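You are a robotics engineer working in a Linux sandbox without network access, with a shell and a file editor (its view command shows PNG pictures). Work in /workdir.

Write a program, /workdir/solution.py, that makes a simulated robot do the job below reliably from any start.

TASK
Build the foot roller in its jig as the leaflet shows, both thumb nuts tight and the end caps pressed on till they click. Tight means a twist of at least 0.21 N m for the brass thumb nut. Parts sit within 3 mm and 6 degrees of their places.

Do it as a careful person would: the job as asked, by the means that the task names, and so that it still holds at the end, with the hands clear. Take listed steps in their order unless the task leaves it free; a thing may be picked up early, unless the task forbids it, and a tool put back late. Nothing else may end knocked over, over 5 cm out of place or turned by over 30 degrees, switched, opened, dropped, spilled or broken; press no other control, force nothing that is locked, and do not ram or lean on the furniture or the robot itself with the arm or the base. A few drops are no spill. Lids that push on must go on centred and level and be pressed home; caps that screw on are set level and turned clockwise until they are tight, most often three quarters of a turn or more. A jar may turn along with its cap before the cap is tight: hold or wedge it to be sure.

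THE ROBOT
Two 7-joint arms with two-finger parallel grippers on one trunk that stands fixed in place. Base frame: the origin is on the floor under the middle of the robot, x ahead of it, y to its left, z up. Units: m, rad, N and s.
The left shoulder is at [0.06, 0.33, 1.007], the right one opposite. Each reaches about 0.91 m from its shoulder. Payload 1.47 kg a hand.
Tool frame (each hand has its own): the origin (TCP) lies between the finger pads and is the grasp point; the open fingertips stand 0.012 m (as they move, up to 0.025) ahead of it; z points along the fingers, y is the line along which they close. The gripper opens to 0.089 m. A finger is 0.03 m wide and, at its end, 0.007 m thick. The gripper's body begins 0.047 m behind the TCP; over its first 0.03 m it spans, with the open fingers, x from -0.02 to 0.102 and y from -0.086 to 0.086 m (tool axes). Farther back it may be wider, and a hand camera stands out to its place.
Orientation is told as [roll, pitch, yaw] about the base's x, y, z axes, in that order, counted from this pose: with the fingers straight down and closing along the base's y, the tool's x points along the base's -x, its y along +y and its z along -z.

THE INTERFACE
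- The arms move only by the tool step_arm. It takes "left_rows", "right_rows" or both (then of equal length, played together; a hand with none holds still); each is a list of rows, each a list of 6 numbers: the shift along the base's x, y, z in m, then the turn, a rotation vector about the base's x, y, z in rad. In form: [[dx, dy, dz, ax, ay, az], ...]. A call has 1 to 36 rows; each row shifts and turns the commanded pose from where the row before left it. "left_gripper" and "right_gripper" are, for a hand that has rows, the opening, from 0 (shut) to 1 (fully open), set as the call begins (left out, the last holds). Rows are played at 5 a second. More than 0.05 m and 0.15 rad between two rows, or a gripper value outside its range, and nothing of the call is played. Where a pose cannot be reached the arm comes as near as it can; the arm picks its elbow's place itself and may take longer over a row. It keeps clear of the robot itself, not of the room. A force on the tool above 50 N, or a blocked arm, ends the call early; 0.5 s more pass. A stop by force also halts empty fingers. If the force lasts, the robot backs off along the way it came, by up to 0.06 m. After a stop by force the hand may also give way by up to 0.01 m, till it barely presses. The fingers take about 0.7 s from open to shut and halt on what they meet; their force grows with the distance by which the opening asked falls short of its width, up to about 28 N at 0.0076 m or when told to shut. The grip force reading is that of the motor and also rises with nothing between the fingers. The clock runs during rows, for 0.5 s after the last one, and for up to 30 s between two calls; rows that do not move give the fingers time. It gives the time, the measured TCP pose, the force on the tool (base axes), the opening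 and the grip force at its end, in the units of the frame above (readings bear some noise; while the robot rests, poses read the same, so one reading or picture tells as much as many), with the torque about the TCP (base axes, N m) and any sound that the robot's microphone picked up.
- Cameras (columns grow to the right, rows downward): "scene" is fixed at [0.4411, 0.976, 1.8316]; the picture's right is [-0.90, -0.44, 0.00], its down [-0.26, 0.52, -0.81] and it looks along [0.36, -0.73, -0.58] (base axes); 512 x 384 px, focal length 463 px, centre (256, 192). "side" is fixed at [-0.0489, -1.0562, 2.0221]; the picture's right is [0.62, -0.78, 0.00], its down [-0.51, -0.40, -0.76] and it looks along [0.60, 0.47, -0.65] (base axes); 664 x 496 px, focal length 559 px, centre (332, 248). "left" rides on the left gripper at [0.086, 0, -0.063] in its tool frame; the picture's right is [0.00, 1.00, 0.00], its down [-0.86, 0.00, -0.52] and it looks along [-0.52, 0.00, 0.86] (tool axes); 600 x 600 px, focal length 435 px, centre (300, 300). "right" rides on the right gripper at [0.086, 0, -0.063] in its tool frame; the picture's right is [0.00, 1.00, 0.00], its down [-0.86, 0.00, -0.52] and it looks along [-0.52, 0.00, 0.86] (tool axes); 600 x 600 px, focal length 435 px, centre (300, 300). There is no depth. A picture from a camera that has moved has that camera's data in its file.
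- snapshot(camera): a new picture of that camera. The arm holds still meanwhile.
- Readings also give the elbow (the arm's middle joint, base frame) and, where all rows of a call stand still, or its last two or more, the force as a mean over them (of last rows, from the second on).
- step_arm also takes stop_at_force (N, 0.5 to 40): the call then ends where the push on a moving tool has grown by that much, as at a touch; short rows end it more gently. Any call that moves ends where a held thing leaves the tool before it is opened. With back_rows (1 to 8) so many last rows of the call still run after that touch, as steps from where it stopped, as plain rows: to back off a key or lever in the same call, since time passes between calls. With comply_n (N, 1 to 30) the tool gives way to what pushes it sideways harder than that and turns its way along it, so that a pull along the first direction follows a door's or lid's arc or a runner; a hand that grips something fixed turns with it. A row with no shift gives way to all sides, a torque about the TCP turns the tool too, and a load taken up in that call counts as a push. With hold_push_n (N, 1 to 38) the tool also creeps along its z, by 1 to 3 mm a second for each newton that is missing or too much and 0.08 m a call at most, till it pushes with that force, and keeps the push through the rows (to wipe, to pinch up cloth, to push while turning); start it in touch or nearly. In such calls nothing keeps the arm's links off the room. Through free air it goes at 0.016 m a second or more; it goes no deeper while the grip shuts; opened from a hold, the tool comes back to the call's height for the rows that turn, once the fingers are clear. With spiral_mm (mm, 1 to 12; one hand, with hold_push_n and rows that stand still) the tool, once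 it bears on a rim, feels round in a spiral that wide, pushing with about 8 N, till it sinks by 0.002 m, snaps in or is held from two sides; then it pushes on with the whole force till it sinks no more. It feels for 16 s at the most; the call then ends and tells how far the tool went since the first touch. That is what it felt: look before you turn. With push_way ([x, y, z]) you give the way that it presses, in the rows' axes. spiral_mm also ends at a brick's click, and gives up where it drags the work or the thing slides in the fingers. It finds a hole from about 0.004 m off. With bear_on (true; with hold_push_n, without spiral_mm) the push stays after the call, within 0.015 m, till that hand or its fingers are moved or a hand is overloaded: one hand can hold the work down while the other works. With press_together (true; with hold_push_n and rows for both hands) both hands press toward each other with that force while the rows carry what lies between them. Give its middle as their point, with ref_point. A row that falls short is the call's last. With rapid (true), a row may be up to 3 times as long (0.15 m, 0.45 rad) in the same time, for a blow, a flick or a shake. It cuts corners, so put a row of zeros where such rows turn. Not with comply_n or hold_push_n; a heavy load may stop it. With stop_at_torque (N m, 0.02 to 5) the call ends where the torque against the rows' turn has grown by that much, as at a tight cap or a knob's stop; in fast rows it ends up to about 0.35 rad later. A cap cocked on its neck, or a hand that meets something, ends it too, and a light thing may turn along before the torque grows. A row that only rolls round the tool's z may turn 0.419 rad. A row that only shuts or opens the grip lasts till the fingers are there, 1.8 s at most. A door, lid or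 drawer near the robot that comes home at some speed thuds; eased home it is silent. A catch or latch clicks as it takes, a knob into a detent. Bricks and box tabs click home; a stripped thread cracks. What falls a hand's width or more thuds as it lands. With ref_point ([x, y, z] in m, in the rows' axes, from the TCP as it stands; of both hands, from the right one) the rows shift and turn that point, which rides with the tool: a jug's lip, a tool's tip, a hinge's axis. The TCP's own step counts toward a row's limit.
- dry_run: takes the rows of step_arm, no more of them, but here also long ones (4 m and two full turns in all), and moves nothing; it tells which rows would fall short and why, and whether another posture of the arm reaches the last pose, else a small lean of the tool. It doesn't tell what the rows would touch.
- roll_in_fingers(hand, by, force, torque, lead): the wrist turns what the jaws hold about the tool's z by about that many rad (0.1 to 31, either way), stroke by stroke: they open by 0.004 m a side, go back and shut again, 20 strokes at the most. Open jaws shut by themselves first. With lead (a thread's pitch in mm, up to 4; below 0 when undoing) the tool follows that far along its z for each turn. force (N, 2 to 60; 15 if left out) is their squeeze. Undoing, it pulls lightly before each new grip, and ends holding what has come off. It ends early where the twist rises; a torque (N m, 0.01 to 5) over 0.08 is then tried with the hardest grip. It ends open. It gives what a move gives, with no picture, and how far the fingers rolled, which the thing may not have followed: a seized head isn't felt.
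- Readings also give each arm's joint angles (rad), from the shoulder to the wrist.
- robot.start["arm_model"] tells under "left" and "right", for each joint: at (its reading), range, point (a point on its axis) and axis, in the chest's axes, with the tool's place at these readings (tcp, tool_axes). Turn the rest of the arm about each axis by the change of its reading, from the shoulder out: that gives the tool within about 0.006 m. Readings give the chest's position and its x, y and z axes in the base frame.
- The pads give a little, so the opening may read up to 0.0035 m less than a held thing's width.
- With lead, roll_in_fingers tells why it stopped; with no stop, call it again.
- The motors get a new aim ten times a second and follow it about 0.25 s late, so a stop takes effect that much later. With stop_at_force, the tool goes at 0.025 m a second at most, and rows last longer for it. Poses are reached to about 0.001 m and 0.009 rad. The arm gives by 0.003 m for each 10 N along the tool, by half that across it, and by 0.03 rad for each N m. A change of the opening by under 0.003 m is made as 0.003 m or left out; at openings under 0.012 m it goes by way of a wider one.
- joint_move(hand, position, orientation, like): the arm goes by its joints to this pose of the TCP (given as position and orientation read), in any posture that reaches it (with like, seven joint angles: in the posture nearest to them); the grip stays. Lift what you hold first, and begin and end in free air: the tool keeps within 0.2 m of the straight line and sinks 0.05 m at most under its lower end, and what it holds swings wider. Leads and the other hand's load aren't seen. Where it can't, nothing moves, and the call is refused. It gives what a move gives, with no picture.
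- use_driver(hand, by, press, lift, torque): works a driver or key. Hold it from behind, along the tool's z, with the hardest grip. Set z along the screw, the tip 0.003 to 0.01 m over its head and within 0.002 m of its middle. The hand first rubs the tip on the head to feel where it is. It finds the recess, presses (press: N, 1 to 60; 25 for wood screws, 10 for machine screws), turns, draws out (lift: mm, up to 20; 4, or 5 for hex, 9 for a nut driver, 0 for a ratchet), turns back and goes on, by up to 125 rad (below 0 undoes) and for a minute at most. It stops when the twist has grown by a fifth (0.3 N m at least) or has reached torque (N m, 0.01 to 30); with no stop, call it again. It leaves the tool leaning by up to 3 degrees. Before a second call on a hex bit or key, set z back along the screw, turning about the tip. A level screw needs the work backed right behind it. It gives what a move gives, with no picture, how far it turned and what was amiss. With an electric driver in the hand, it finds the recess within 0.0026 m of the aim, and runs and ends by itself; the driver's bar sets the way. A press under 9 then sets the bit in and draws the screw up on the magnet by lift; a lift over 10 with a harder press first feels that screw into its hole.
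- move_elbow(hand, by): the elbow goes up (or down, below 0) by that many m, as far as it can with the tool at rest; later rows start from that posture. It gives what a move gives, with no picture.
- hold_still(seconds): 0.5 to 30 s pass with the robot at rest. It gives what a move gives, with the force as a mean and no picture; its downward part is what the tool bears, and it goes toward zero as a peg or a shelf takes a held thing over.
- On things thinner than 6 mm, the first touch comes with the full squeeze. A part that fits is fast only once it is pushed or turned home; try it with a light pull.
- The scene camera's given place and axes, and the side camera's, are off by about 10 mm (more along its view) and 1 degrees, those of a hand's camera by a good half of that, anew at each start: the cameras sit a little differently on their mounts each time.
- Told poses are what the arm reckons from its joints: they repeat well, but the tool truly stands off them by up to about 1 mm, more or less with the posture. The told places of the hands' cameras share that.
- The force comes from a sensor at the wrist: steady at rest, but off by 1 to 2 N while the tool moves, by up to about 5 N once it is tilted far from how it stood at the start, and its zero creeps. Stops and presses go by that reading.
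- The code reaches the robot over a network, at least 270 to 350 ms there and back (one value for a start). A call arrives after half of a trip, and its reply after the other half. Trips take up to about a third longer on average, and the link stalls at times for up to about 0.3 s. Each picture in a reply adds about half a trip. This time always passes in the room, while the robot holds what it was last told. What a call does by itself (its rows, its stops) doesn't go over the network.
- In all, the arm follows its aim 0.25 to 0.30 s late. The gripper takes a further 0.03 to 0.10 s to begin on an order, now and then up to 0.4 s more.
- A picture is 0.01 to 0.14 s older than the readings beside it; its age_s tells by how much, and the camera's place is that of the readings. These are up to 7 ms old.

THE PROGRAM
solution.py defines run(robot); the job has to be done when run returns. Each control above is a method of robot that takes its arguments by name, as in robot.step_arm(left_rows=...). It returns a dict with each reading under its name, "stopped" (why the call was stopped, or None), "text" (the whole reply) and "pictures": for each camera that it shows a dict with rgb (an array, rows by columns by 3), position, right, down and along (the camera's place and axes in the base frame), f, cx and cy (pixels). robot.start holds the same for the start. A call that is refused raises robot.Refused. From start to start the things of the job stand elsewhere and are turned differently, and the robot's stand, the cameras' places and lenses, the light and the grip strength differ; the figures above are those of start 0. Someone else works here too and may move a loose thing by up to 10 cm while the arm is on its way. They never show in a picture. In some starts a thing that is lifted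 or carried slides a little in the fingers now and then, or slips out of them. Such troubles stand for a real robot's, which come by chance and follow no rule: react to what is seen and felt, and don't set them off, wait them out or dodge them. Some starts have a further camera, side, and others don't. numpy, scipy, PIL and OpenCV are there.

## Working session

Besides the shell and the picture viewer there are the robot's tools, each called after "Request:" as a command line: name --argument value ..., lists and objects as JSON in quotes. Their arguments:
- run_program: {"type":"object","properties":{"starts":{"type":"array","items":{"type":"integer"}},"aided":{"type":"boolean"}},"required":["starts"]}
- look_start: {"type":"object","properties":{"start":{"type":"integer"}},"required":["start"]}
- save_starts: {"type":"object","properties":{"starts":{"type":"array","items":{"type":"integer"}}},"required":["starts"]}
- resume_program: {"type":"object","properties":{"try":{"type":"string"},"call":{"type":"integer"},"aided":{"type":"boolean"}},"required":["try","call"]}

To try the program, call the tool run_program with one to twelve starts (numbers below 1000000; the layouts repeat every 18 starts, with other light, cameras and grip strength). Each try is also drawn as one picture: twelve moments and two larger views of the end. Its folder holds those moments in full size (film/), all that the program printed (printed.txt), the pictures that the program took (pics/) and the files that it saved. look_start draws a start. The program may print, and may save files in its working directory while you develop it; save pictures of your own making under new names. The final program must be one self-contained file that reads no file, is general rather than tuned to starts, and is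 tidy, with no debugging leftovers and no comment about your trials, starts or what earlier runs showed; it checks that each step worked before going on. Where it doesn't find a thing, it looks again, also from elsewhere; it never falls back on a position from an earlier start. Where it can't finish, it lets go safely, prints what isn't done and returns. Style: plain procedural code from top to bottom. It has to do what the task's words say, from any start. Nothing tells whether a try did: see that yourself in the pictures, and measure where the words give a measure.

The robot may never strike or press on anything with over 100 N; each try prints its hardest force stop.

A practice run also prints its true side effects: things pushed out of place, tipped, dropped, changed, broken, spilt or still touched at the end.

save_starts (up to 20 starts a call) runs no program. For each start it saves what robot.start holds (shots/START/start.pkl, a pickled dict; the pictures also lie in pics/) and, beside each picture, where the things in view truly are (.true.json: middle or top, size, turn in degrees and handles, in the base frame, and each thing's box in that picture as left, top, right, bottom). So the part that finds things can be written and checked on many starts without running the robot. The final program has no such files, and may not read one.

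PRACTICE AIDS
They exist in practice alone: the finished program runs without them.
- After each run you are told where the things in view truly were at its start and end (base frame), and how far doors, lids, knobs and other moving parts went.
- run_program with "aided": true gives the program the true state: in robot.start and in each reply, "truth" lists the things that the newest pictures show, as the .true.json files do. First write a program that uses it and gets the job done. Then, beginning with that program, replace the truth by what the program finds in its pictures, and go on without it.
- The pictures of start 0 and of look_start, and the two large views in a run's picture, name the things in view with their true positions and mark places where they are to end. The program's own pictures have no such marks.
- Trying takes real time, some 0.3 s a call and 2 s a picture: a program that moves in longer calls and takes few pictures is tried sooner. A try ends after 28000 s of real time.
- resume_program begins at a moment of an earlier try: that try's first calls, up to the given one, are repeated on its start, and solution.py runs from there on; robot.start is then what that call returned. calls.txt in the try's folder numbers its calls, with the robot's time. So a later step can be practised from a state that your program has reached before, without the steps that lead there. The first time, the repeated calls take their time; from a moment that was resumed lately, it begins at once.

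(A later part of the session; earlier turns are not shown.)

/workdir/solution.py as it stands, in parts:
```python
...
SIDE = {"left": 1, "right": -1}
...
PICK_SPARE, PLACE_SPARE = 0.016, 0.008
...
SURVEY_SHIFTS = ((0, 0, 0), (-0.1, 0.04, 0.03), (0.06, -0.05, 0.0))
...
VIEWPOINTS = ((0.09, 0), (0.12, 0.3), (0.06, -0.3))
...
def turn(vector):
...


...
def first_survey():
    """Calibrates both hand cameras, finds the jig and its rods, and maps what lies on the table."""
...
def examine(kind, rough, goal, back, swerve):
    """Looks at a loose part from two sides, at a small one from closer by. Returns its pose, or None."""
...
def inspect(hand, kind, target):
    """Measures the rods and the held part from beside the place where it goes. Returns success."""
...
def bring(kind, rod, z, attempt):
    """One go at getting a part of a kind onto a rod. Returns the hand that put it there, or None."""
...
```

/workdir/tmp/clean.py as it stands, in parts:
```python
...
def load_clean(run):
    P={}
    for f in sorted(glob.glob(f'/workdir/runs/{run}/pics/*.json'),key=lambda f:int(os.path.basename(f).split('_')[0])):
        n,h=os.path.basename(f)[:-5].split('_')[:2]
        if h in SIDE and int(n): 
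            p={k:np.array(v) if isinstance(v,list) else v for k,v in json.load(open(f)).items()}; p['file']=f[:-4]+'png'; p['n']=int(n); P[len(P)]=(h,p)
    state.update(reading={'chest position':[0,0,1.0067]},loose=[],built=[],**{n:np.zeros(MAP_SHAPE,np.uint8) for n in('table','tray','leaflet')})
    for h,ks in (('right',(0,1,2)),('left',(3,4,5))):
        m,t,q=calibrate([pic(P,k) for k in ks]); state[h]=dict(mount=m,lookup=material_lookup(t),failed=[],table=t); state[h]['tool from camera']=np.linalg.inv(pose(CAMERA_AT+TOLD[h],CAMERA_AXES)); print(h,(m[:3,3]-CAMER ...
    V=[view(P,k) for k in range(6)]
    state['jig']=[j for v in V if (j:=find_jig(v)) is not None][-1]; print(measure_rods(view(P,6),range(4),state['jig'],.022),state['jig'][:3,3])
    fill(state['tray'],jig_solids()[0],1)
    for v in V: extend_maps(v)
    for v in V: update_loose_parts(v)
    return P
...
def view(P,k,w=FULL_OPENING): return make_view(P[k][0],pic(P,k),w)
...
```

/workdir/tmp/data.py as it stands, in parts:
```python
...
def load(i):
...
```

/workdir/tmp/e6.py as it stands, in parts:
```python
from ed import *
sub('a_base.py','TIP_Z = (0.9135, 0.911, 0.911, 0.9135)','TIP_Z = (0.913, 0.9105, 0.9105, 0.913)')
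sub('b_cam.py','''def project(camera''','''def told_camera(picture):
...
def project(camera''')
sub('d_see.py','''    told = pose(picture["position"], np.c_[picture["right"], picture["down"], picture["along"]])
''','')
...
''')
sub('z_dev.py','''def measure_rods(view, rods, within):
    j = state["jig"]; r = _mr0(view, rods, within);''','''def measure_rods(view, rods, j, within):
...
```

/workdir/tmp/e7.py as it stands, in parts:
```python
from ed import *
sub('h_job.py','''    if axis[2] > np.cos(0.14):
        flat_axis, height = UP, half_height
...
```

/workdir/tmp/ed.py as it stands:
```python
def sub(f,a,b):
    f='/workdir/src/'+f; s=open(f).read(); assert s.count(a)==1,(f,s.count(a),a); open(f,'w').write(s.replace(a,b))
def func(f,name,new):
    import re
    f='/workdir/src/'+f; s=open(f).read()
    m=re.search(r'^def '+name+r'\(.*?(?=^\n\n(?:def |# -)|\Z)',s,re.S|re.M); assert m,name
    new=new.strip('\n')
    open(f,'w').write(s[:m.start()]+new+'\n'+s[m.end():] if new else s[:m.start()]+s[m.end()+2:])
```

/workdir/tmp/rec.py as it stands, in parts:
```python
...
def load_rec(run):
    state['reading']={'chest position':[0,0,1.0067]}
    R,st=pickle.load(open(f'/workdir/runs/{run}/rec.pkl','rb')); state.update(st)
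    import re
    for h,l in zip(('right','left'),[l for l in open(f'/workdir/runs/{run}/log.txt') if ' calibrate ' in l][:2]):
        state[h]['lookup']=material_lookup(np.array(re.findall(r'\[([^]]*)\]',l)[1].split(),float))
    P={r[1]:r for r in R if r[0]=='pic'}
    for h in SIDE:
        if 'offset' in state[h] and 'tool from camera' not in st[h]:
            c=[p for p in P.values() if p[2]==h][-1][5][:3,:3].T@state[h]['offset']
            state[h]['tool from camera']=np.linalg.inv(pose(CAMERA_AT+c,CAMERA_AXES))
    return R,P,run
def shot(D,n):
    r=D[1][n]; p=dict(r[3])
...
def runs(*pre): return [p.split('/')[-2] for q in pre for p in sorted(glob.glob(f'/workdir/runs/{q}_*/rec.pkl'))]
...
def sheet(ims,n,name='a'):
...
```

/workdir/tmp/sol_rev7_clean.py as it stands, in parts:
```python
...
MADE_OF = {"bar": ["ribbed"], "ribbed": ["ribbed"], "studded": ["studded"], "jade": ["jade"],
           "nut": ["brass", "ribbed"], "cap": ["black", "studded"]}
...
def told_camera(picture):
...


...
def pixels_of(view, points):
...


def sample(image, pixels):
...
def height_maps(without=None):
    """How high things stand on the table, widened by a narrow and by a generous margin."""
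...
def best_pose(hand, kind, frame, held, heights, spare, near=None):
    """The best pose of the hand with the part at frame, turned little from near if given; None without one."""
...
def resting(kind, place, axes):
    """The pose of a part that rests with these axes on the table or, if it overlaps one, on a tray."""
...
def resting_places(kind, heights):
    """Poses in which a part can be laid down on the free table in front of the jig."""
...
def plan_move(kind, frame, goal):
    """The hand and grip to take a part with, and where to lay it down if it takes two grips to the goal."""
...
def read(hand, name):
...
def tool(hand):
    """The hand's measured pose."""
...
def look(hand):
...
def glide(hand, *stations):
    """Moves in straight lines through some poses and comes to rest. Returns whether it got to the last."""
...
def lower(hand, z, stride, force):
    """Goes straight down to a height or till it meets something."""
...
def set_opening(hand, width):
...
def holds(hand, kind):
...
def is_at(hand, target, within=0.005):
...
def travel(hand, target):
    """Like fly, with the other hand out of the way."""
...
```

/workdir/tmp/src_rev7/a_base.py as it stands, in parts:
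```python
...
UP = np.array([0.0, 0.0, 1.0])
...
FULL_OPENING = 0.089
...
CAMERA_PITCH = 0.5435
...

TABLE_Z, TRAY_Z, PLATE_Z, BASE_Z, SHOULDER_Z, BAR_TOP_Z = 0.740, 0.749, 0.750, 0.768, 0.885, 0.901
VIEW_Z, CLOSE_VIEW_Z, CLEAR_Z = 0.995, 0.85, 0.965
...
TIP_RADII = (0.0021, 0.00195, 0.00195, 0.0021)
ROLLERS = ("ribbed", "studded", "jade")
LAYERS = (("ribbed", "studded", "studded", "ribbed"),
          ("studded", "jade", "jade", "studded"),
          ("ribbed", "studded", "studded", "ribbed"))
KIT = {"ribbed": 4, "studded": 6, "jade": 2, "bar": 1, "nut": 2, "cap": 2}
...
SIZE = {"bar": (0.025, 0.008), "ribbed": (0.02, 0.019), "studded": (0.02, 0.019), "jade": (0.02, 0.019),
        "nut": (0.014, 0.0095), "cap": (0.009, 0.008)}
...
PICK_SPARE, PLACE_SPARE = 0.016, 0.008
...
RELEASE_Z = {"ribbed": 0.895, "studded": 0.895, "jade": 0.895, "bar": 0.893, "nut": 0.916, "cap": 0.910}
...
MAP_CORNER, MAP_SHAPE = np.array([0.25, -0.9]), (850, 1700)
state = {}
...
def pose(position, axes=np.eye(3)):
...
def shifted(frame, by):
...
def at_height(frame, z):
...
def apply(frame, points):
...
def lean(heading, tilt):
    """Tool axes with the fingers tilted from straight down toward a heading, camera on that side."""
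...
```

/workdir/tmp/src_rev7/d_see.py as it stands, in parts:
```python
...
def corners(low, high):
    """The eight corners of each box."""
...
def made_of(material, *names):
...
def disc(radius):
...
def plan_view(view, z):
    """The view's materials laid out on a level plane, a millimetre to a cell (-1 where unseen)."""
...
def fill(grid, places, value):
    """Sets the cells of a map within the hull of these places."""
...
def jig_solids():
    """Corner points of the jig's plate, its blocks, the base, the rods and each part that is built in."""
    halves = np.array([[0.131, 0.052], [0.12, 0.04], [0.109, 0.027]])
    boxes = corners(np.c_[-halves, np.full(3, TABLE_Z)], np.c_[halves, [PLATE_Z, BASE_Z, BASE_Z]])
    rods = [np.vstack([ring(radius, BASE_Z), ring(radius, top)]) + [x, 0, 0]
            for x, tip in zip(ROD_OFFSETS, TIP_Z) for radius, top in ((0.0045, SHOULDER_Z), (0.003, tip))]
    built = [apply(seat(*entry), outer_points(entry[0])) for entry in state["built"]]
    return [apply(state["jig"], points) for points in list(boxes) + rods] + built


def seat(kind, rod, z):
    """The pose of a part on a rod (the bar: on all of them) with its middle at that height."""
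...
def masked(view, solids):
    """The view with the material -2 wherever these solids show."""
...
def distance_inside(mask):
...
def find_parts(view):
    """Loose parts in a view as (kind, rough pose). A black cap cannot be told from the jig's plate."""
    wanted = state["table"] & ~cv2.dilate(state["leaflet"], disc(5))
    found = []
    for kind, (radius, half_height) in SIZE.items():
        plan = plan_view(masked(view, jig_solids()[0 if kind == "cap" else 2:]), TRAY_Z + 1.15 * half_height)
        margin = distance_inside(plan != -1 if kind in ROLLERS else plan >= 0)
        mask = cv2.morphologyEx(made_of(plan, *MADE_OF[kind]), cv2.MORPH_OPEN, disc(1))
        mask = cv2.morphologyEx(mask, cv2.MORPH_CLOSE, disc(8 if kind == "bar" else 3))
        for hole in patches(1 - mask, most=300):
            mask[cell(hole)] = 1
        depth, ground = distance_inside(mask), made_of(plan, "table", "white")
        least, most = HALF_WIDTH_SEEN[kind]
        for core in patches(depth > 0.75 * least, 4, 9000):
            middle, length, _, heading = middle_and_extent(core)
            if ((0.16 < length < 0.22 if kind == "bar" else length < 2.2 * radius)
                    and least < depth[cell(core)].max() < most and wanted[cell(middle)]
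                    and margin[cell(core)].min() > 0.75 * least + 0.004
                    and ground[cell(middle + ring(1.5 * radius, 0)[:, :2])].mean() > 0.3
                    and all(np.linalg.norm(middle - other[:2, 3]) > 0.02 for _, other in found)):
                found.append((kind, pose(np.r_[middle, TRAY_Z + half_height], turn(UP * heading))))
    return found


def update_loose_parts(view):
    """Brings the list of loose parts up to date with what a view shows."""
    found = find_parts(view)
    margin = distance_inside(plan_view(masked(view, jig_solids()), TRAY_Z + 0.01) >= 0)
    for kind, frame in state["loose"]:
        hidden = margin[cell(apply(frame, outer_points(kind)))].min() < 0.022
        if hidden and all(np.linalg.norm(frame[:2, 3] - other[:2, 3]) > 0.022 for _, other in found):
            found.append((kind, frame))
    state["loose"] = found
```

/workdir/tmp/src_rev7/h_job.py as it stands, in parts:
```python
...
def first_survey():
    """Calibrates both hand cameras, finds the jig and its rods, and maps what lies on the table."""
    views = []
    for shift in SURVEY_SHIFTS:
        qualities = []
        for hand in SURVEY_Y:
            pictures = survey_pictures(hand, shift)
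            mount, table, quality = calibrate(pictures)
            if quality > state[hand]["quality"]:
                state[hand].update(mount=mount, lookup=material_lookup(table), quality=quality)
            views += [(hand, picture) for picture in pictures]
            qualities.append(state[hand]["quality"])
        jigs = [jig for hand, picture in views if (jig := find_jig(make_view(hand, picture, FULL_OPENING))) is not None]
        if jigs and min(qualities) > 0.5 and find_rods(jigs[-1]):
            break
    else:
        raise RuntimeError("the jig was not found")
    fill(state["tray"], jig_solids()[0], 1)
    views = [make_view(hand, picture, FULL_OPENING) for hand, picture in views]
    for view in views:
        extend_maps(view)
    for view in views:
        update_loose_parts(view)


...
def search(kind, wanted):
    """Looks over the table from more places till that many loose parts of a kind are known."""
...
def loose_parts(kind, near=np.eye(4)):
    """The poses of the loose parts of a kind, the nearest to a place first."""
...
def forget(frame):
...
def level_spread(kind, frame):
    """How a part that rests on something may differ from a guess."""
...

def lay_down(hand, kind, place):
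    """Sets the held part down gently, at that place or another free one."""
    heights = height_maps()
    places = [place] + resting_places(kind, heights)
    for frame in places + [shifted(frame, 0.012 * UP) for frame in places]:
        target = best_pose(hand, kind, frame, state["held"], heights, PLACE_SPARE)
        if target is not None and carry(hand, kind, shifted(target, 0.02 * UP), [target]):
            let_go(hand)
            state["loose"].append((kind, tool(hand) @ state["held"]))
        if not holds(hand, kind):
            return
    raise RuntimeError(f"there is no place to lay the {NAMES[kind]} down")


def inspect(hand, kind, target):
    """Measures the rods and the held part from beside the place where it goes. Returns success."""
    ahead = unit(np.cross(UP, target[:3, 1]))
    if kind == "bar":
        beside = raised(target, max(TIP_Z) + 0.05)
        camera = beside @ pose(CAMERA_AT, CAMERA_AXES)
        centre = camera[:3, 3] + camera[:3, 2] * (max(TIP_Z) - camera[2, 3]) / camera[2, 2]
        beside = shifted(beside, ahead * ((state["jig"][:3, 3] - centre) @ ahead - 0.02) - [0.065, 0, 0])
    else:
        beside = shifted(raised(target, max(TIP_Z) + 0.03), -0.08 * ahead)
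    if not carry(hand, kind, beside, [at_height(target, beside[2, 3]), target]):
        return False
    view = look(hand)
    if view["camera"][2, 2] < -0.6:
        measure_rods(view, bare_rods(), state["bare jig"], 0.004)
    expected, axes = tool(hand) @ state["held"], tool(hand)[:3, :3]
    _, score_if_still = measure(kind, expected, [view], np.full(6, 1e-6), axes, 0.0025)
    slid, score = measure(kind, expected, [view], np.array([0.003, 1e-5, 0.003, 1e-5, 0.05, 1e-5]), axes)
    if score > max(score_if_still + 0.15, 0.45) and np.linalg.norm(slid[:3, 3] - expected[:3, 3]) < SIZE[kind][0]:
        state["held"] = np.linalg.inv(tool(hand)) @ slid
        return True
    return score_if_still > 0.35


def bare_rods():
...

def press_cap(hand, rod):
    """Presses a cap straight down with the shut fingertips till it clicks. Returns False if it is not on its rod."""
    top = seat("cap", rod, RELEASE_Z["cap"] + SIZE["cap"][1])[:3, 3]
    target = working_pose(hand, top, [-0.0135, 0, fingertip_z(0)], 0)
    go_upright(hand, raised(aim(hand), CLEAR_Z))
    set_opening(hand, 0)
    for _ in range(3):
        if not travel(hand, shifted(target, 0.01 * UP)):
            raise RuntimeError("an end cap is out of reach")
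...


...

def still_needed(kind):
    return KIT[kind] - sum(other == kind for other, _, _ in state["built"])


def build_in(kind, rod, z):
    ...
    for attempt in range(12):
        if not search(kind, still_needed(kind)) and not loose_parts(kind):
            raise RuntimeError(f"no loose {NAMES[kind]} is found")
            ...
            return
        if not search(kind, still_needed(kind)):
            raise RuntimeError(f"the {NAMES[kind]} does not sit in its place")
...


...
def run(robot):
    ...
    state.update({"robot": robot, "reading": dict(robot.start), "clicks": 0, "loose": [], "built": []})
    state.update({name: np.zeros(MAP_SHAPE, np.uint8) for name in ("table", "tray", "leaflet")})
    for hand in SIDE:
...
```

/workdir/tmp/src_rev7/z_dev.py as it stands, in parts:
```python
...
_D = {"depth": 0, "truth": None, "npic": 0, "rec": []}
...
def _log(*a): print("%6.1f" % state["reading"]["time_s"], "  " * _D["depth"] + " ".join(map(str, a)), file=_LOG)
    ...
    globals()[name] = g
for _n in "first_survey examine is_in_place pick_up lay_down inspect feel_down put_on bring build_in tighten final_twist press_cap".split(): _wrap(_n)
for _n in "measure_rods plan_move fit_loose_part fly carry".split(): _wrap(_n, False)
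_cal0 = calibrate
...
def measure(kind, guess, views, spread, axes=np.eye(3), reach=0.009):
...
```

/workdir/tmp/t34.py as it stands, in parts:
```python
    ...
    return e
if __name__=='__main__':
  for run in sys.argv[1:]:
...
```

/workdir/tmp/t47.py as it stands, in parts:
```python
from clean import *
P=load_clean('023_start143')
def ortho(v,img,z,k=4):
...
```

```bash
cd /workdir/tmp && cat > e8.py <<'EOF'
from ed import *
sub('h_job.py','''    _, score_if_still = measure(kind, expected, [view], np.full(6, 1e-6), axes, 0.0025)
    slid, score = measure(kind, expected, [view], np.array([0.003, 1e-5, 0.003, 1e-5, 0.05, 1e-5]), axes)
    if score > max(score_if_still + 0.15, 0.45) and np.linalg.norm(slid[:3, 3] - expected[:3, 3]) < SIZE[kind][0]:
        state["held"] = np.linalg.inv(tool(hand)) @ slid
        return True
    return score_if_still > 0.35
''','''    _, score_if_still = measure(kind, expected, [view], np.full(6, 1e-6), axes, 0.0025)
    if score_if_still < 0.7 and kind != "cap":  # Too little of a cap shows to tell how it has slid.
        slid, score = measure(kind, expected, [view], np.array([0.003, 1e-5, 0.003, 1e-5, 0.05, 1e-5]), axes)
        if score > max(score_if_still + 0.15, 0.45) and np.linalg.norm(slid[:3, 3] - expected[:3, 3]) < SIZE[kind][0]:
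            state["held"] = np.linalg.inv(tool(hand)) @ slid
            return True
    return score_if_still > 0.35
''')
sub('a_base.py','''ROLLERS = (''','''# The jig's plate, its three pairs of blocks and the base, in the jig's axes: from x, to x, half the width, top.
JIG_BOXES = ((-0.131, 0.131, 0.052, PLATE_Z), (-0.082, -0.056, 0.039, BLOCK_Z), (0.056, 0.082, 0.039, BLOCK_Z),
             (-0.121, 0.121, 0.013, BLOCK_Z), (-0.109, 0.109, 0.0265, BASE_Z))
ROLLERS = (''')
sub('a_base.py','TABLE_Z, TRAY_Z, PLATE_Z, BASE_Z, SHOULDER_Z, BAR_TOP_Z = 0.740, 0.749, 0.750, 0.768,','TABLE_Z, TRAY_Z, PLATE_Z, BLOCK_Z, BASE_Z, SHOULDER_Z, BAR_TOP_Z = 0.740, 0.749, 0.750, 0.763, 0.768,')
sub('d_see.py','''    halves = np.array([[0.131, 0.052], [0.12, 0.04], [0.109, 0.027]])
    boxes = corners(np.c_[-halves, np.full(3, TABLE_Z)], np.c_[halves, [PLATE_Z, BASE_Z, BASE_Z]])
''','''    starts, ends, halves, tops = np.transpose(JIG_BOXES)
    boxes = corners(np.c_[starts, -halves, np.full_like(tops, TABLE_Z)], np.c_[ends, halves, tops])
''')
sub('d_see.py','''    found = []
    for kind, (radius, half_height) in SIZE.items():
        plan = plan_view(masked(view, jig_solids()[0 if kind == "cap" else 2:]), TRAY_Z + 1.15 * half_height)
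        margin = distance_inside(plan != -1 if kind in ROLLERS else plan >= 0)
''','''    found = []
    for kind, (radius, half_height) in SIZE.items():
        plan = plan_view(masked(view, jig_solids()[0 if kind == "cap" else 4:]), TRAY_Z + 1.15 * half_height)
        margin = distance_inside((plan >= 0) | (plan == -2) & (kind in ROLLERS or state["plate"]))
''')
sub('d_see.py','made_of(plan, "table", "white")\n','made_of(plan, "table", "white") | state["plate"]\n')
sub('h_job.py','''    fill(state["tray"], jig_solids()[0], 1)
''','''    for name in ("plate", "tray"):
        fill(state[name], jig_solids()[0], 1)
''')
sub('h_job.py','("table", "tray", "leaflet")','("table", "tray", "plate", "leaflet")')
sub('z_dev.py','"tray", "leaflet")','"tray", "plate", "leaflet")')
sub('d_see.py','''def update_loose_parts(view):''','''def find_cap_on_plate(view):
    """Rough pose of a cap that shows as a dark spot on the front of the jig's plate, or None."""
    spots = np.mgrid[-0.14:0.14:0.001, 0.015:0.06:0.001, 0:1][..., 0].transpose(1, 2, 0)
    spots = apply(at_height(state["jig"], PLATE_Z + SIZE["cap"][1]), spots)
    pixels = pixels_of(view, spots)
    light = sample(view["light"], pixels)
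    is_free = sample((masked(view, jig_solids()[1:])["material"] >= 0).astype(float), pixels)
    darkness = np.clip(np.median(light, axis=0) - light, 0, 0.25) * is_free
    darkness = cv2.filter2D(darkness, -1, disc(9) / disc(9).sum(), borderType=cv2.BORDER_CONSTANT)
    if darkness.max() < 0.08:
        return None
    return resting("cap", spots[np.unravel_index(darkness.argmax(), darkness.shape)], np.eye(3))


def update_loose_parts(view):''')
func('h_job.py','pick_up','''
def close_on(hand, kind, target):
    """Comes down to a pose from above and shuts the fingers there. Returns whether they hold the part."""
    if glide(hand, shifted(target, 0.048 * UP)):
        lower(hand, target[2, 3], 0.004, 5)
    if is_at(hand, target, 0.003):
        set_opening(hand, 0)
        if holds(hand, kind):
            return True
        set_opening(hand, 2 * SIZE[kind][0] + PICK_SPARE)
    state[hand]["failed"].append(target)
    return False


def pick_up(hand, kind, frame, held):
    """Grips a loose part and notes its pose in the tool frame. Returns False with an empty hand."""
    target = best_pose(hand, kind, frame, held, height_maps(frame), PICK_SPARE)
    set_opening(hand, 2 * SIZE[kind][0] + PICK_SPARE)
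    if not travel(hand, shifted(target, 0.05 * UP)):
        return False
    seen, score = measure(kind, frame, [look(hand)], level_spread(kind, frame))
    if score < 0.4 or np.linalg.norm(seen[:3, 3] - frame[:3, 3]) > 0.006:
        return False
    if not close_on(hand, kind, seen @ np.linalg.inv(frame) @ target):
        return False
    gripped = at_height(tool(hand) @ held, seen[2, 3])
    if abs(seen[2, 2]) > 0.85:  # A lying part shows end on, which tells little.
        gripped, _ = measure(kind, gripped, [look(hand)], level_spread(kind, seen), reach=0.006)
    forget(frame)
    state["held"] = np.linalg.inv(tool(hand)) @ gripped
    return True
''')
sub('h_job.py','''def lay_down(hand, kind, place):
    """Sets the held part down gently, at that place or another free one."""
    heights = height_maps()
    places = [place] + resting_places(kind, heights)
''','''def lay_down(hand, kind, *preferred):
    """Sets the held part down gently, at a preferred place or another free one."""
    heights = height_maps()
    places = [*preferred, *resting_places(kind, heights)]
''')
sub('h_job.py','''def press_cap(hand, rod):''','''def fetch_cap_from_plate():
    """Moves a cap from the jig's plate to the table, where its outline shows. Returns whether there was one to try."""
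    set_opening("right", FULL_OPENING)
    travel("right", pose(state["jig"][:3, 3] + [-0.12, 0, VIEW_Z], lean(0, CAMERA_PITCH)))
    frame = find_cap_on_plate(look("right"))
    plan = None if frame is None else plan_move("cap", frame, seat("cap", 1, RELEASE_Z["cap"]))
    if plan is None:
        return False
    hand, state["held"], _ = plan
    target = best_pose(hand, "cap", frame, state["held"], height_maps(), PICK_SPARE)
    set_opening(hand, 2 * SIZE["cap"][0] + PICK_SPARE)
    if travel(hand, shifted(target, 0.05 * UP)) and close_on(hand, "cap", target):
        lay_down(hand, "cap")
    return True


def press_cap(hand, rod):''')
func('h_job.py','still_needed','''
def round_up(kind):
    """Finds all the parts of a kind that are not built in yet. Returns success."""
    wanted = KIT[kind] - sum(other == kind for other, _, _ in state["built"])
    for _ in range(4):
        if search(kind, wanted) or kind != "cap" or not fetch_cap_from_plate():
            break
    return len(loose_parts(kind)) >= wanted
''')
sub('h_job.py','if not search(kind, still_needed(kind)) and','if not round_up(kind) and')
sub('h_job.py','if not search(kind, still_needed(kind)):','if not round_up(kind):')
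EOF
python e8.py && sed -i "s/for n in('table','tray','leaflet')/for n in('table','tray','plate','leaflet')/; s/    fill(state\['tray'\],jig_solids()\[0\],1)/    fill(state['tray'],jig_solids()[0],1); fill(state['plate'],jig_solids()[0],1)/" clean.py && python - <<'EOF'
s=open('rec.py').read()
s=s.replace("    return R,P,run\n","    state['jig']=P[max(P)][6]; state['built']=[]; state['plate']=np.zeros(MAP_SHAPE,np.uint8); fill(state['plate'],jig_solids()[0],1)\n    return R,P,run\n")
open('rec.py','w').write(s)
EOF
cat > t49.py <<'EOF'
# dark-spot detector on all recorded views that show the plate's front from above
from clean import *
import inspect,re
src=open('/workdir/src/d_see.py').read(); src=src[src.index('def find_cap_on_plate'):src.index('    if darkness.max() < ')]+'    return darkness.max(), apply(np.linalg.inv(state["jig"]),spots[np.unravel_index(darkness.argmax(), darkness.shape)])[:2]\n'
import dev; exec(src.replace('find_cap_on_plate','spot'),dev.__dict__); spot=dev.spot
def ok(v):
    c=apply(np.linalg.inv(state['jig']),v['camera'][:3,3]); return abs(c[0])<.11 and .03<c[1]<.2 and v['camera'][2,2]<-.9
if __name__=='__main__':
  P=load_clean('023_start143'); state['built']=[(k,r,BASE_Z+(2*l+1)*.019) for l,L in enumerate(LAYERS) for r,k in enumerate(L)]+[('bar',0,.893),('nut',0,.916),('nut',3,.916),('cap',1,.91)]
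  for k in P:
    if P[k][1]['n']>785 and ok(v:=view(P,k)): print(P[k][1]['n'],*spot(v))
  for run in runs('019','020','022'):
    D=load_rec(run); o=[]
    for n,r in D[1].items():
        if len(r[7])>=12:
            state['jig'],state['built']=r[6],r[7]
            if ok({'camera':told_camera(r[3])}): o.append(spot(shot(D,n)['view']))
    print(run,np.round([x[0] for x in o],2),max(o,key=lambda x:x[0])[1] if o else '')
EOF
python t49.py
```

```text
right [-5.37  -2.56  12.948] [141. 161. 139.] 0.6
left [ 2.925  0.667 -0.978] [136. 158. 133.] 0.8
True [ 0.679 -0.05  -0.   ]
793 0.25 [-0.01   0.039]
801 0.25000000000000006 [0.002 0.041]
809 0.25 [0.003 0.043]
817 0.25 [-0.004  0.043]
854 0.25 [-0.008  0.038]
884 0.2497680949011265 [-0.     0.038]
892 0.25 [-0.01   0.038]
900 0.25 [-0.01   0.043]
908 0.25 [-0.006  0.043]
019_start72 [0.18 0.22 0.25 0.25 0.24 0.25 0.25 0.25 0.25] [0.051 0.032]
019_start73 [0.06 0.12 0.25 0.25 0.25 0.25 0.25 0.25] [0.01  0.039]
019_start74 [0.25 0.18 0.23 0.24 0.16 0.21 0.2 ] [-0.126  0.029]
019_start75 [0.24 0.22 0.24 0.21 0.22 0.23] [0.047 0.037]
019_start76 [0.25 0.22 0.22 0.2  0.21 0.2 ] [0.128 0.05 ]
019_start77 [0.25 0.25 0.18 0.23 0.19 0.21 0.19] [-0.123  0.044]
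019_start80 [0.25 0.05 0.25 0.21 0.19 0.19 0.2  0.2  0.2 ] [-0.003  0.029]
019_start82 [0.25 0.19 0.22 0.21 0.21 0.2 ] [-0.122  0.025]
019_start83 [0.23 0.21 0.25 0.22 0.23 0.25 0.24 0.25] [0.047 0.038]
019_start86 [] 
019_start87 [0.25 0.25 0.25 0.25 0.25 0.25] [-0.122  0.031]
019_start88 [0.25 0.16 0.24 0.21 0.23 0.19] [-0.131  0.024]
020_start100 [0.25 0.22 0.19 0.22 0.22] [-0.127  0.05 ]
020_start101 [0.15 0.25 0.25 0.25 0.25 0.25] [0.009 0.039]
020_start106 [0.25 0.16 0.25 0.22 0.24 0.22] [-0.13   0.027]
020_start107 [0.25 0.19 0.23 0.2  0.19 0.2 ] [-0.123  0.024]
020_start80 [0.25 0.04 0.25 0.2  0.2  0.25 0.25 0.19 0.18] [0.009 0.025]
020_start82 [0.25 0.18 0.22 0.19 0.21 0.2 ] [-0.126  0.03 ]
020_start86 [0.25 0.17 0.24 0.18 0.2  0.19] [-0.129  0.027]
020_start87 [0.25 0.21 0.25 0.22 0.23 0.22] [0.016 0.039]
020_start91 [0.16 0.21 0.25 0.25 0.2  0.25 0.23 0.22 0.17 0.25 0.22 0.24 0.22] [-0.036  0.024]
020_start93 [0.25 0.23 0.25 0.19 0.24 0.2 ] [0.013 0.039]
020_start95 [0.25 0.2  0.25 0.05 0.25 0.16 0.22 0.19 0.2  0.2 ] [-0.128  0.045]
020_start96 [0.24 0.23 0.25 0.21 0.23 0.22] [0.046 0.037]
022_start117 [0.24 0.25 0.25 0.25 0.25 0.25] [0.02  0.039]
022_start118 [0.25 0.18 0.18 0.21 0.19] [-0.131  0.047]
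022_start120 [0.22 0.17 0.21 0.16 0.17 0.16] [-0.132  0.023]
022_start121 [0.2  0.2  0.25 0.16 0.22 0.2  0.2  0.19] [-0.13   0.026]
022_start122 [0.25 0.2  0.22 0.2  0.2  0.19] [-0.13   0.027]
022_start123 [0.25 0.22 0.2  0.24 0.22] [-0.131  0.028]
022_start124 [0.25 0.19 0.24 0.2  0.2  0.19] [-0.127  0.043]
022_start125 [0.25 0.23 0.21 0.25 0.2  0.24 0.25 0.23 0.21 0.25 0.23] [-0.13   0.029]
022_start129 [0.25 0.25 0.25 0.25 0.25 0.25] [0.118 0.043]
022_start131 [0.25 0.18 0.23 0.15 0.18 0.16] [-0.131  0.042]
022_start134 [0.25 0.04 0.25 0.21 0.25 0.2  0.22 0.19] [0.016 0.024]
022_start7 [0.25 0.19 0.22 0.18 0.21 0.2 ] [-0.131  0.024]
```

```bash
cd /workdir/tmp && python - <<'EOF'
from ed import *
func('d_see.py','find_cap_on_plate','''
def find_cap_on_plate(view):
    """Rough pose of a cap that shows as a dark spot on the front of the jig's plate, or None."""
    spots = np.mgrid[-0.14:0.14:0.001, 0.015:0.06:0.001, 0:1][..., 0].transpose(1, 2, 0)
    spots = apply(at_height(state["jig"], PLATE_Z + SIZE["cap"][1]), spots)
    pixels = pixels_of(view, spots)
    light = sample(view["light"], pixels)
    is_black = sample(made_of(masked(view, jig_solids()[1:])["material"], *MADE_OF["cap"]), pixels) > 0
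    if not is_black.any():
        return None
    darkness = np.clip(np.median(light[is_black]) - light, 0, 0.3) * is_black
    darkness = cv2.filter2D(darkness, -1, disc(9) / disc(9).sum(), borderType=cv2.BORDER_CONSTANT)
    darkest = spots[np.unravel_index(darkness.argmax(), darkness.shape)]
    return resting("cap", darkest, np.eye(3)) if darkness.max() > 0.12 else None
''')
s=open('t49.py').read()
s=s.replace("src.index('    if darkness.max() < ')","src.index('    darkest = ')").replace("if len(r[7])>=12:","if len(r[7])>=12 and r[4]>.055:")
s=s.replace("print(run,np.round([x[0] for x in o],2),max(o,key=lambda x:x[0])[1] if o else '')","print(run[:3],run[9:],np.round([x[0] for x in o],2),max(o,key=lambda x:x[0])[1] if o else '',end=' | ')")
open('t49.py','w').write(s)
EOF
python t49.py
```

```text
right [-5.37  -2.56  12.948] [141. 161. 139.] 0.6
left [ 2.925  0.667 -0.978] [136. 158. 133.] 0.8
True [ 0.679 -0.05  -0.   ]
793 0.29999999999999993 [-0.01   0.038]
801 0.2991737701830196 [0.005 0.037]
809 0.2966649702145626 [0.008 0.041]
817 0.2954026571779125 [0.009 0.041]
854 0.29999999999999993 [-0.005  0.037]
884 0.2953400081151857 [-0.011  0.038]
892 0.29997932349963785 [0.004 0.038]
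900 0.29974057062703546 [0.007 0.041]
908 0.29285531961005357 [0.01  0.041]
019 72 [0.24 0.12 0.29] [0.037 0.043] | 019 73 [0.27 0.3 ] [0.025 0.042] | 019 74 [0.21] [0.044 0.041] | 019 75 [0.25] [0.01  0.041] | 019 76 [0.24] [0.014 0.042] | 019 77 [0.2] [0.044 0.04 ] | 019 80 [0.1  0.26 0.23] [0.011 0.042] | 019 82 [0.23] [0.041 0.041] | 019 83 [0.26 0.29 0.28 0.28] [-0.011  0.036] | 019 86 []  | 019 87 [0.27 0.27 0.28 0.27] [-0.002  0.04 ] | 019 88 [0.19] [0.044 0.039] | 020 100 [0.25] [0.014 0.041] | 020 101 [0.3] [0.032 0.043] | 020 106 [0.19] [0.044 0.039] | 020 107 [0.23] [0.044 0.04 ] | 020 80 [0.09 0.25 0.22] [0.011 0.041] | 020 82 [0.22] [0.044 0.042] | 020 86 [0.21] [0.043 0.04 ] | 020 87 [0.28] [0.038 0.042] | 020 91 [0.18 0.1  0.21 0.24] [0.047 0.038] | 020 93 [0.28] [0.016 0.043] | 020 95 [0.19 0.21] [0.014 0.042] | 020 96 [0.26] [0.012 0.041] | 022 117 [0.3] [0.02  0.042] | 022 118 [0.19] [0.041 0.04 ] | 022 120 [0.2] [0.045 0.04 ] | 022 121 [0.21 0.21 0.2 ] [0.04  0.036] | 022 122 [0.25] [0.038 0.041] | 022 123 [0.25] [0.037 0.04 ] | 022 124 [0.23] [0.043 0.043] | 022 125 [0.26 0.26 0.27] [0.04  0.036] | 022 129 [0.3] [0.032 0.042] | 022 131 [0.21] [0.044 0.04 ] | 022 134 [0.08 0.23] [0.039 0.042] | 022 7 [0.21] [0.045 0.04 ] | 
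```

```bash
cd /workdir/tmp && cat > t50.py <<'EOF'
from clean import *
def ok(v):
    c=apply(np.linalg.inv(state['jig']),v['camera'][:3,3]); return abs(c[0])<.11 and .03<c[1]<.2 and v['camera'][2,2]<-.9
OUT=[]
def grab(tag,view,has):
    spots = np.mgrid[-0.14:0.14:0.001, 0.015:0.06:0.001, 0:1][..., 0].transpose(1, 2, 0)
    spots = apply(at_height(state["jig"], PLATE_Z + SIZE["cap"][1]), spots)
    pixels = pixels_of(view, spots)
    light = sample(view["light"], pixels)
    is_black = sample(made_of(masked(view, jig_solids()[1:])["material"], *MADE_OF["cap"]), pixels) > 0
    OUT.append((tag,light,is_black,has,apply(np.linalg.inv(state['jig']),view['camera'][:3,3])))
P=load_clean('023_start143'); state['built']=[(k,r,BASE_Z+(2*l+1)*.019) for l,L in enumerate(LAYERS) for r,k in enumerate(L)]+[('bar',0,.893),('nut',0,.916),('nut',3,.916),('cap',1,.91)]
for k in P:
    if P[k][1]['n']>785 and ok(v:=view(P,k)): grab('143 %d'%P[k][1]['n'],v,1)
for run in runs('019','020','022'):
    D=load_rec(run)
    for n,r in D[1].items():
        if len(r[7])>=12 and r[4]>.055:
            state['jig'],state['built']=r[6],r[7]+[('bar',0,.893)]
            if ok({'camera':told_camera(r[3])}): grab(run[9:]+' %d'%n,shot(D,n)['view'],run=='019_start83' and n>99)
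pickle.dump(OUT,open('strip.pkl','wb'))
ims=[]
for tag,l,b,has,c in [o for o in OUT if o[3]]+[o for o in OUT if not o[3]][::6]:
    g=np.clip(150+250*(l-np.median(l[b])),0,255).astype(np.uint8); im=np.dstack([g]*3); im[~b]=(120,160,220)
    im=cv2.resize(im.transpose(1,0,2),None,fx=1.6,fy=1.6); cv2.putText(im,tag,(2,10),0,.4,(255,0,0)); ims.append(im)
sheet(ims,3)
EOF
python t50.py
```

```text
right [-5.37  -2.56  12.948] [141. 161. 139.] 0.6
left [ 2.925  0.667 -0.978] [136. 158. 133.] 0.8
True [ 0.679 -0.05  -0.   ]
```

View /workdir/tmp/a.png

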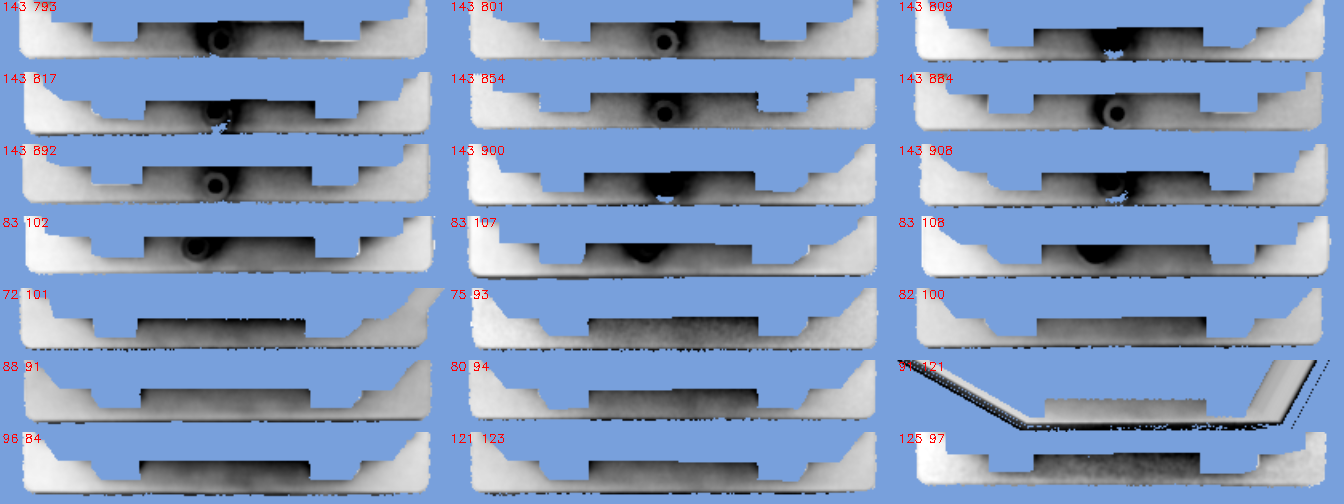

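```bash
cd /workdir/tmp && cat > t51.py <<'EOF'
from rec import *
O=pickle.load(open('strip.pkl','rb'))
for sig,rad in ((25,9),(25,11),(35,10)):
    pos,neg=[],[]
    for tag,l,b,has,c in O:
        b=b.astype(float); bg=gaussian_filter1d(l*b,sig,0)/(gaussian_filter1d(b,sig,0)+1e-9)
        d=cv2.filter2D((bg-l)*b,-1,disc(rad)/disc(rad).sum(),borderType=cv2.BORDER_CONSTANT); i=np.unravel_index(d.argmax(),d.shape)
        (pos if has else neg).append((tag,round(d.max(),2),i[0]-140,i[1]+15,round(c[1],2)))
    print(sig,rad,*['%s: %.2f (%d %d) c%.2f;'%p for p in pos]); print('  neg',np.sort([n[1] for n in neg])[-6:])
EOF
python t51.py
```

```text
25 9 143 793: 0.33 (-7 38) c0.07; 143 801: 0.27 (-1 38) c0.07; 143 809: 0.28 (-6 41) c0.17; 143 817: 0.26 (-1 42) c0.17; 143 854: 0.30 (-4 36) c0.04; 143 884: 0.30 (-8 40) c0.07; 143 892: 0.27 (-1 38) c0.07; 143 900: 0.30 (-4 40) c0.17; 143 908: 0.26 (-1 42) c0.17; 83 102: 0.27 (-13 35) c0.07; 83 107: 0.22 (-17 39) c0.17; 83 108: 0.26 (-14 39) c0.17;
  neg [0.12 0.25 0.43 0.47 0.53 0.54]
25 11 143 793: 0.27 (-7 38) c0.07; 143 801: 0.23 (1 39) c0.07; 143 809: 0.22 (-4 42) c0.17; 143 817: 0.23 (0 42) c0.17; 143 854: 0.25 (-4 38) c0.04; 143 884: 0.25 (-9 40) c0.07; 143 892: 0.23 (0 39) c0.07; 143 900: 0.24 (-4 42) c0.17; 143 908: 0.22 (0 43) c0.17; 83 102: 0.21 (-12 36) c0.07; 83 107: 0.17 (-18 40) c0.17; 83 108: 0.20 (-14 41) c0.17;
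  neg [0.11 0.21 0.33 0.33 0.38 0.43]
35 10 143 793: 0.36 (-8 39) c0.07; 143 801: 0.30 (0 39) c0.07; 143 809: 0.29 (-4 42) c0.17; 143 817: 0.29 (-1 43) c0.17; 143 854: 0.32 (-4 38) c0.04; 143 884: 0.32 (-8 39) c0.07; 143 892: 0.30 (0 39) c0.07; 143 900: 0.31 (-4 42) c0.17; 143 908: 0.28 (0 42) c0.17; 83 102: 0.28 (-13 36) c0.07; 83 107: 0.23 (-17 40) c0.17; 83 108: 0.27 (-14 40) c0.17;
  neg [0.2  0.3  0.38 0.4  0.46 0.48]
```

```bash
cd /workdir/tmp && python - <<'EOF'
from ed import *
func('d_see.py','find_cap_on_plate','''
def find_cap_on_plate(view):
    """Rough pose of a cap that shows as a dark spot on the front of the jig's plate, or None."""
    spots = np.mgrid[-0.14:0.14:0.001, 0.015:0.06:0.001, 0:1][..., 0].transpose(1, 2, 0)
    spots = apply(at_height(state["jig"], PLATE_Z + SIZE["cap"][1]), spots)
    pixels = pixels_of(view, spots)
    light = sample(view["light"], pixels)
    black = sample(made_of(masked(view, jig_solids()[1:])["material"], *MADE_OF["cap"]).astype(float), pixels)
    around = gaussian_filter1d(light * black, 25, axis=0) / (gaussian_filter1d(black, 25, axis=0) + 1e-9)
    darkness = cv2.filter2D((around - light) * black, -1, disc(10) / disc(10).sum(), borderType=cv2.BORDER_CONSTANT)
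    darkest = spots[np.unravel_index(darkness.argmax(), darkness.shape)]
    return resting("cap", darkest, np.eye(3)) if darkness.max() > 0.1 else None
''')
sub('z_dev.py','tighten final_twist press_cap"','tighten final_twist press_cap fetch_cap_from_plate close_on"')
sub('z_dev.py','"measure_rods plan_move','"find_cap_on_plate measure_rods plan_move')
EOF
cat > x_plate.py <<'EOF'

# ---- experiment: leave small parts on or at the plate and take them up again
_fl0 = fit_loose_part
def _true(kind, p, r=.02):
    T = [t for t in _D["truth"] or [] if kind in t["name"] and np.linalg.norm(t["centre"][:2] - p[:2]) < r]
    return T[0] if T else None
def fit_loose_part(kind, rough, views):
    F, s = _fl0(kind, rough, views); t = _true(kind, F[:3, 3])
    _log("FIT", kind, [v["n"] for v in views], "fit %.0f %.2f" % (np.degrees(np.arccos(np.clip(F[2, 2], -1, 1))), s), "true", t and (t["tilt"], ((F[:3, 3] - t["centre"]) * 1e3).round(0), apply(np.linalg.inv(state["jig"]), np.array(t["centre"])).round(3)))
    return F, s
_fc0 = find_cap_on_plate
def find_cap_on_plate(view):
    F = _fc0(view); t = _true("cap", state["jig"][:3, 3], .16)
    _log("SPOT", view["n"], "true", t and (t["tilt"], F is not None and ((F[:3, 3] - t["centre"]) * 1e3).round(0), apply(np.linalg.inv(state["jig"]), np.array(t["centre"])).round(3)))
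    return F
def put_on(hand, kind, rod, z):
    target = best_pose(hand, kind, seat(kind, rod, RELEASE_Z[kind]), state["held"], height_maps(), PLACE_SPARE)
    ok = target is not None and inspect(hand, kind, target)
    t = _true(kind, tool(hand)[:3, 3], .04)
    _log("RECOVERED?", kind, ok, t and (t["tilt"], (((tool(hand) @ state["held"])[:3, 3] - t["centre"]) * 1e3).round(1)))
    _D["ok"] = ok
    return False
def build():
    global SURVEY_SHIFTS
    first_survey(); SURVEY_SHIFTS = SURVEY_SHIFTS[:1]
    state["built"] = [(k, r, BASE_Z + (2 * l + 1) * .019) for l, L in enumerate(LAYERS) for r, k in enumerate(L)] + [("bar", 0, .893)]
    rng = np.random.default_rng(int(state["jig"][0, 3] * 1e6) % 9999)
    for kind in ("cap", "nut", "cap", "nut", "cap"):
        if state["reading"]["time_s"] > 800: break
        for h in SIDE: state[h]["failed"] = []
        if not round_up(kind): _log("RESULT", kind, "missing before"); continue
        r = SIZE[kind][0]; goal = seat(kind, 1, RELEASE_Z[kind])
        for attempt in range(4):
            xy = [rng.uniform(-.04, .04), rng.uniform(.028 + r, .048)] if rng.random() < .65 else [rng.uniform(-.12, .12), rng.uniform(.042, .05 + r)]
            frame = examine(kind, loose_parts(kind, goal)[0], goal, *VIEWPOINTS[attempt % 3])
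            if frame is None: round_up(kind); continue
            spot = state["jig"] @ pose([*xy, .778])
            plan = plan_move(kind, frame, spot)
            if plan is None or not pick_up(plan[0], kind, frame, plan[1]): continue
            hand = plan[0]
            for tip in (rng.uniform(0, 1.2), .4, 0):
                T = best_pose(hand, kind, spot @ pose([0, 0, 0], turn([0, tip * SIDE[hand], 0])), state["held"], height_maps(), PICK_SPARE)
                if T is not None: break
            if T is None or not travel(hand, T):
                if holds(hand, kind): lay_down(hand, kind)
                continue
            _log("DROP", kind, np.round(xy, 3), "%.2f" % tip)
            set_opening(hand, 2 * r + PICK_SPARE); glide(hand, shifted(T, .03 * UP)); break
        else: continue
        _D["ok"] = False; t0 = state["reading"]["time_s"]
        for attempt in range(6):
            if not round_up(kind): break
            bring(kind, 1, .91, attempt % 3)
            if _D["ok"]: break
        _log("RESULT", kind, _D["ok"], attempt, "%.0f s" % (state["reading"]["time_s"] - t0)); print(kind, _D["ok"], attempt, end="; ")
EOF
./build.sh dev && cat x_plate.py >> ../solution.py
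```

```text
1481 solution.py
```

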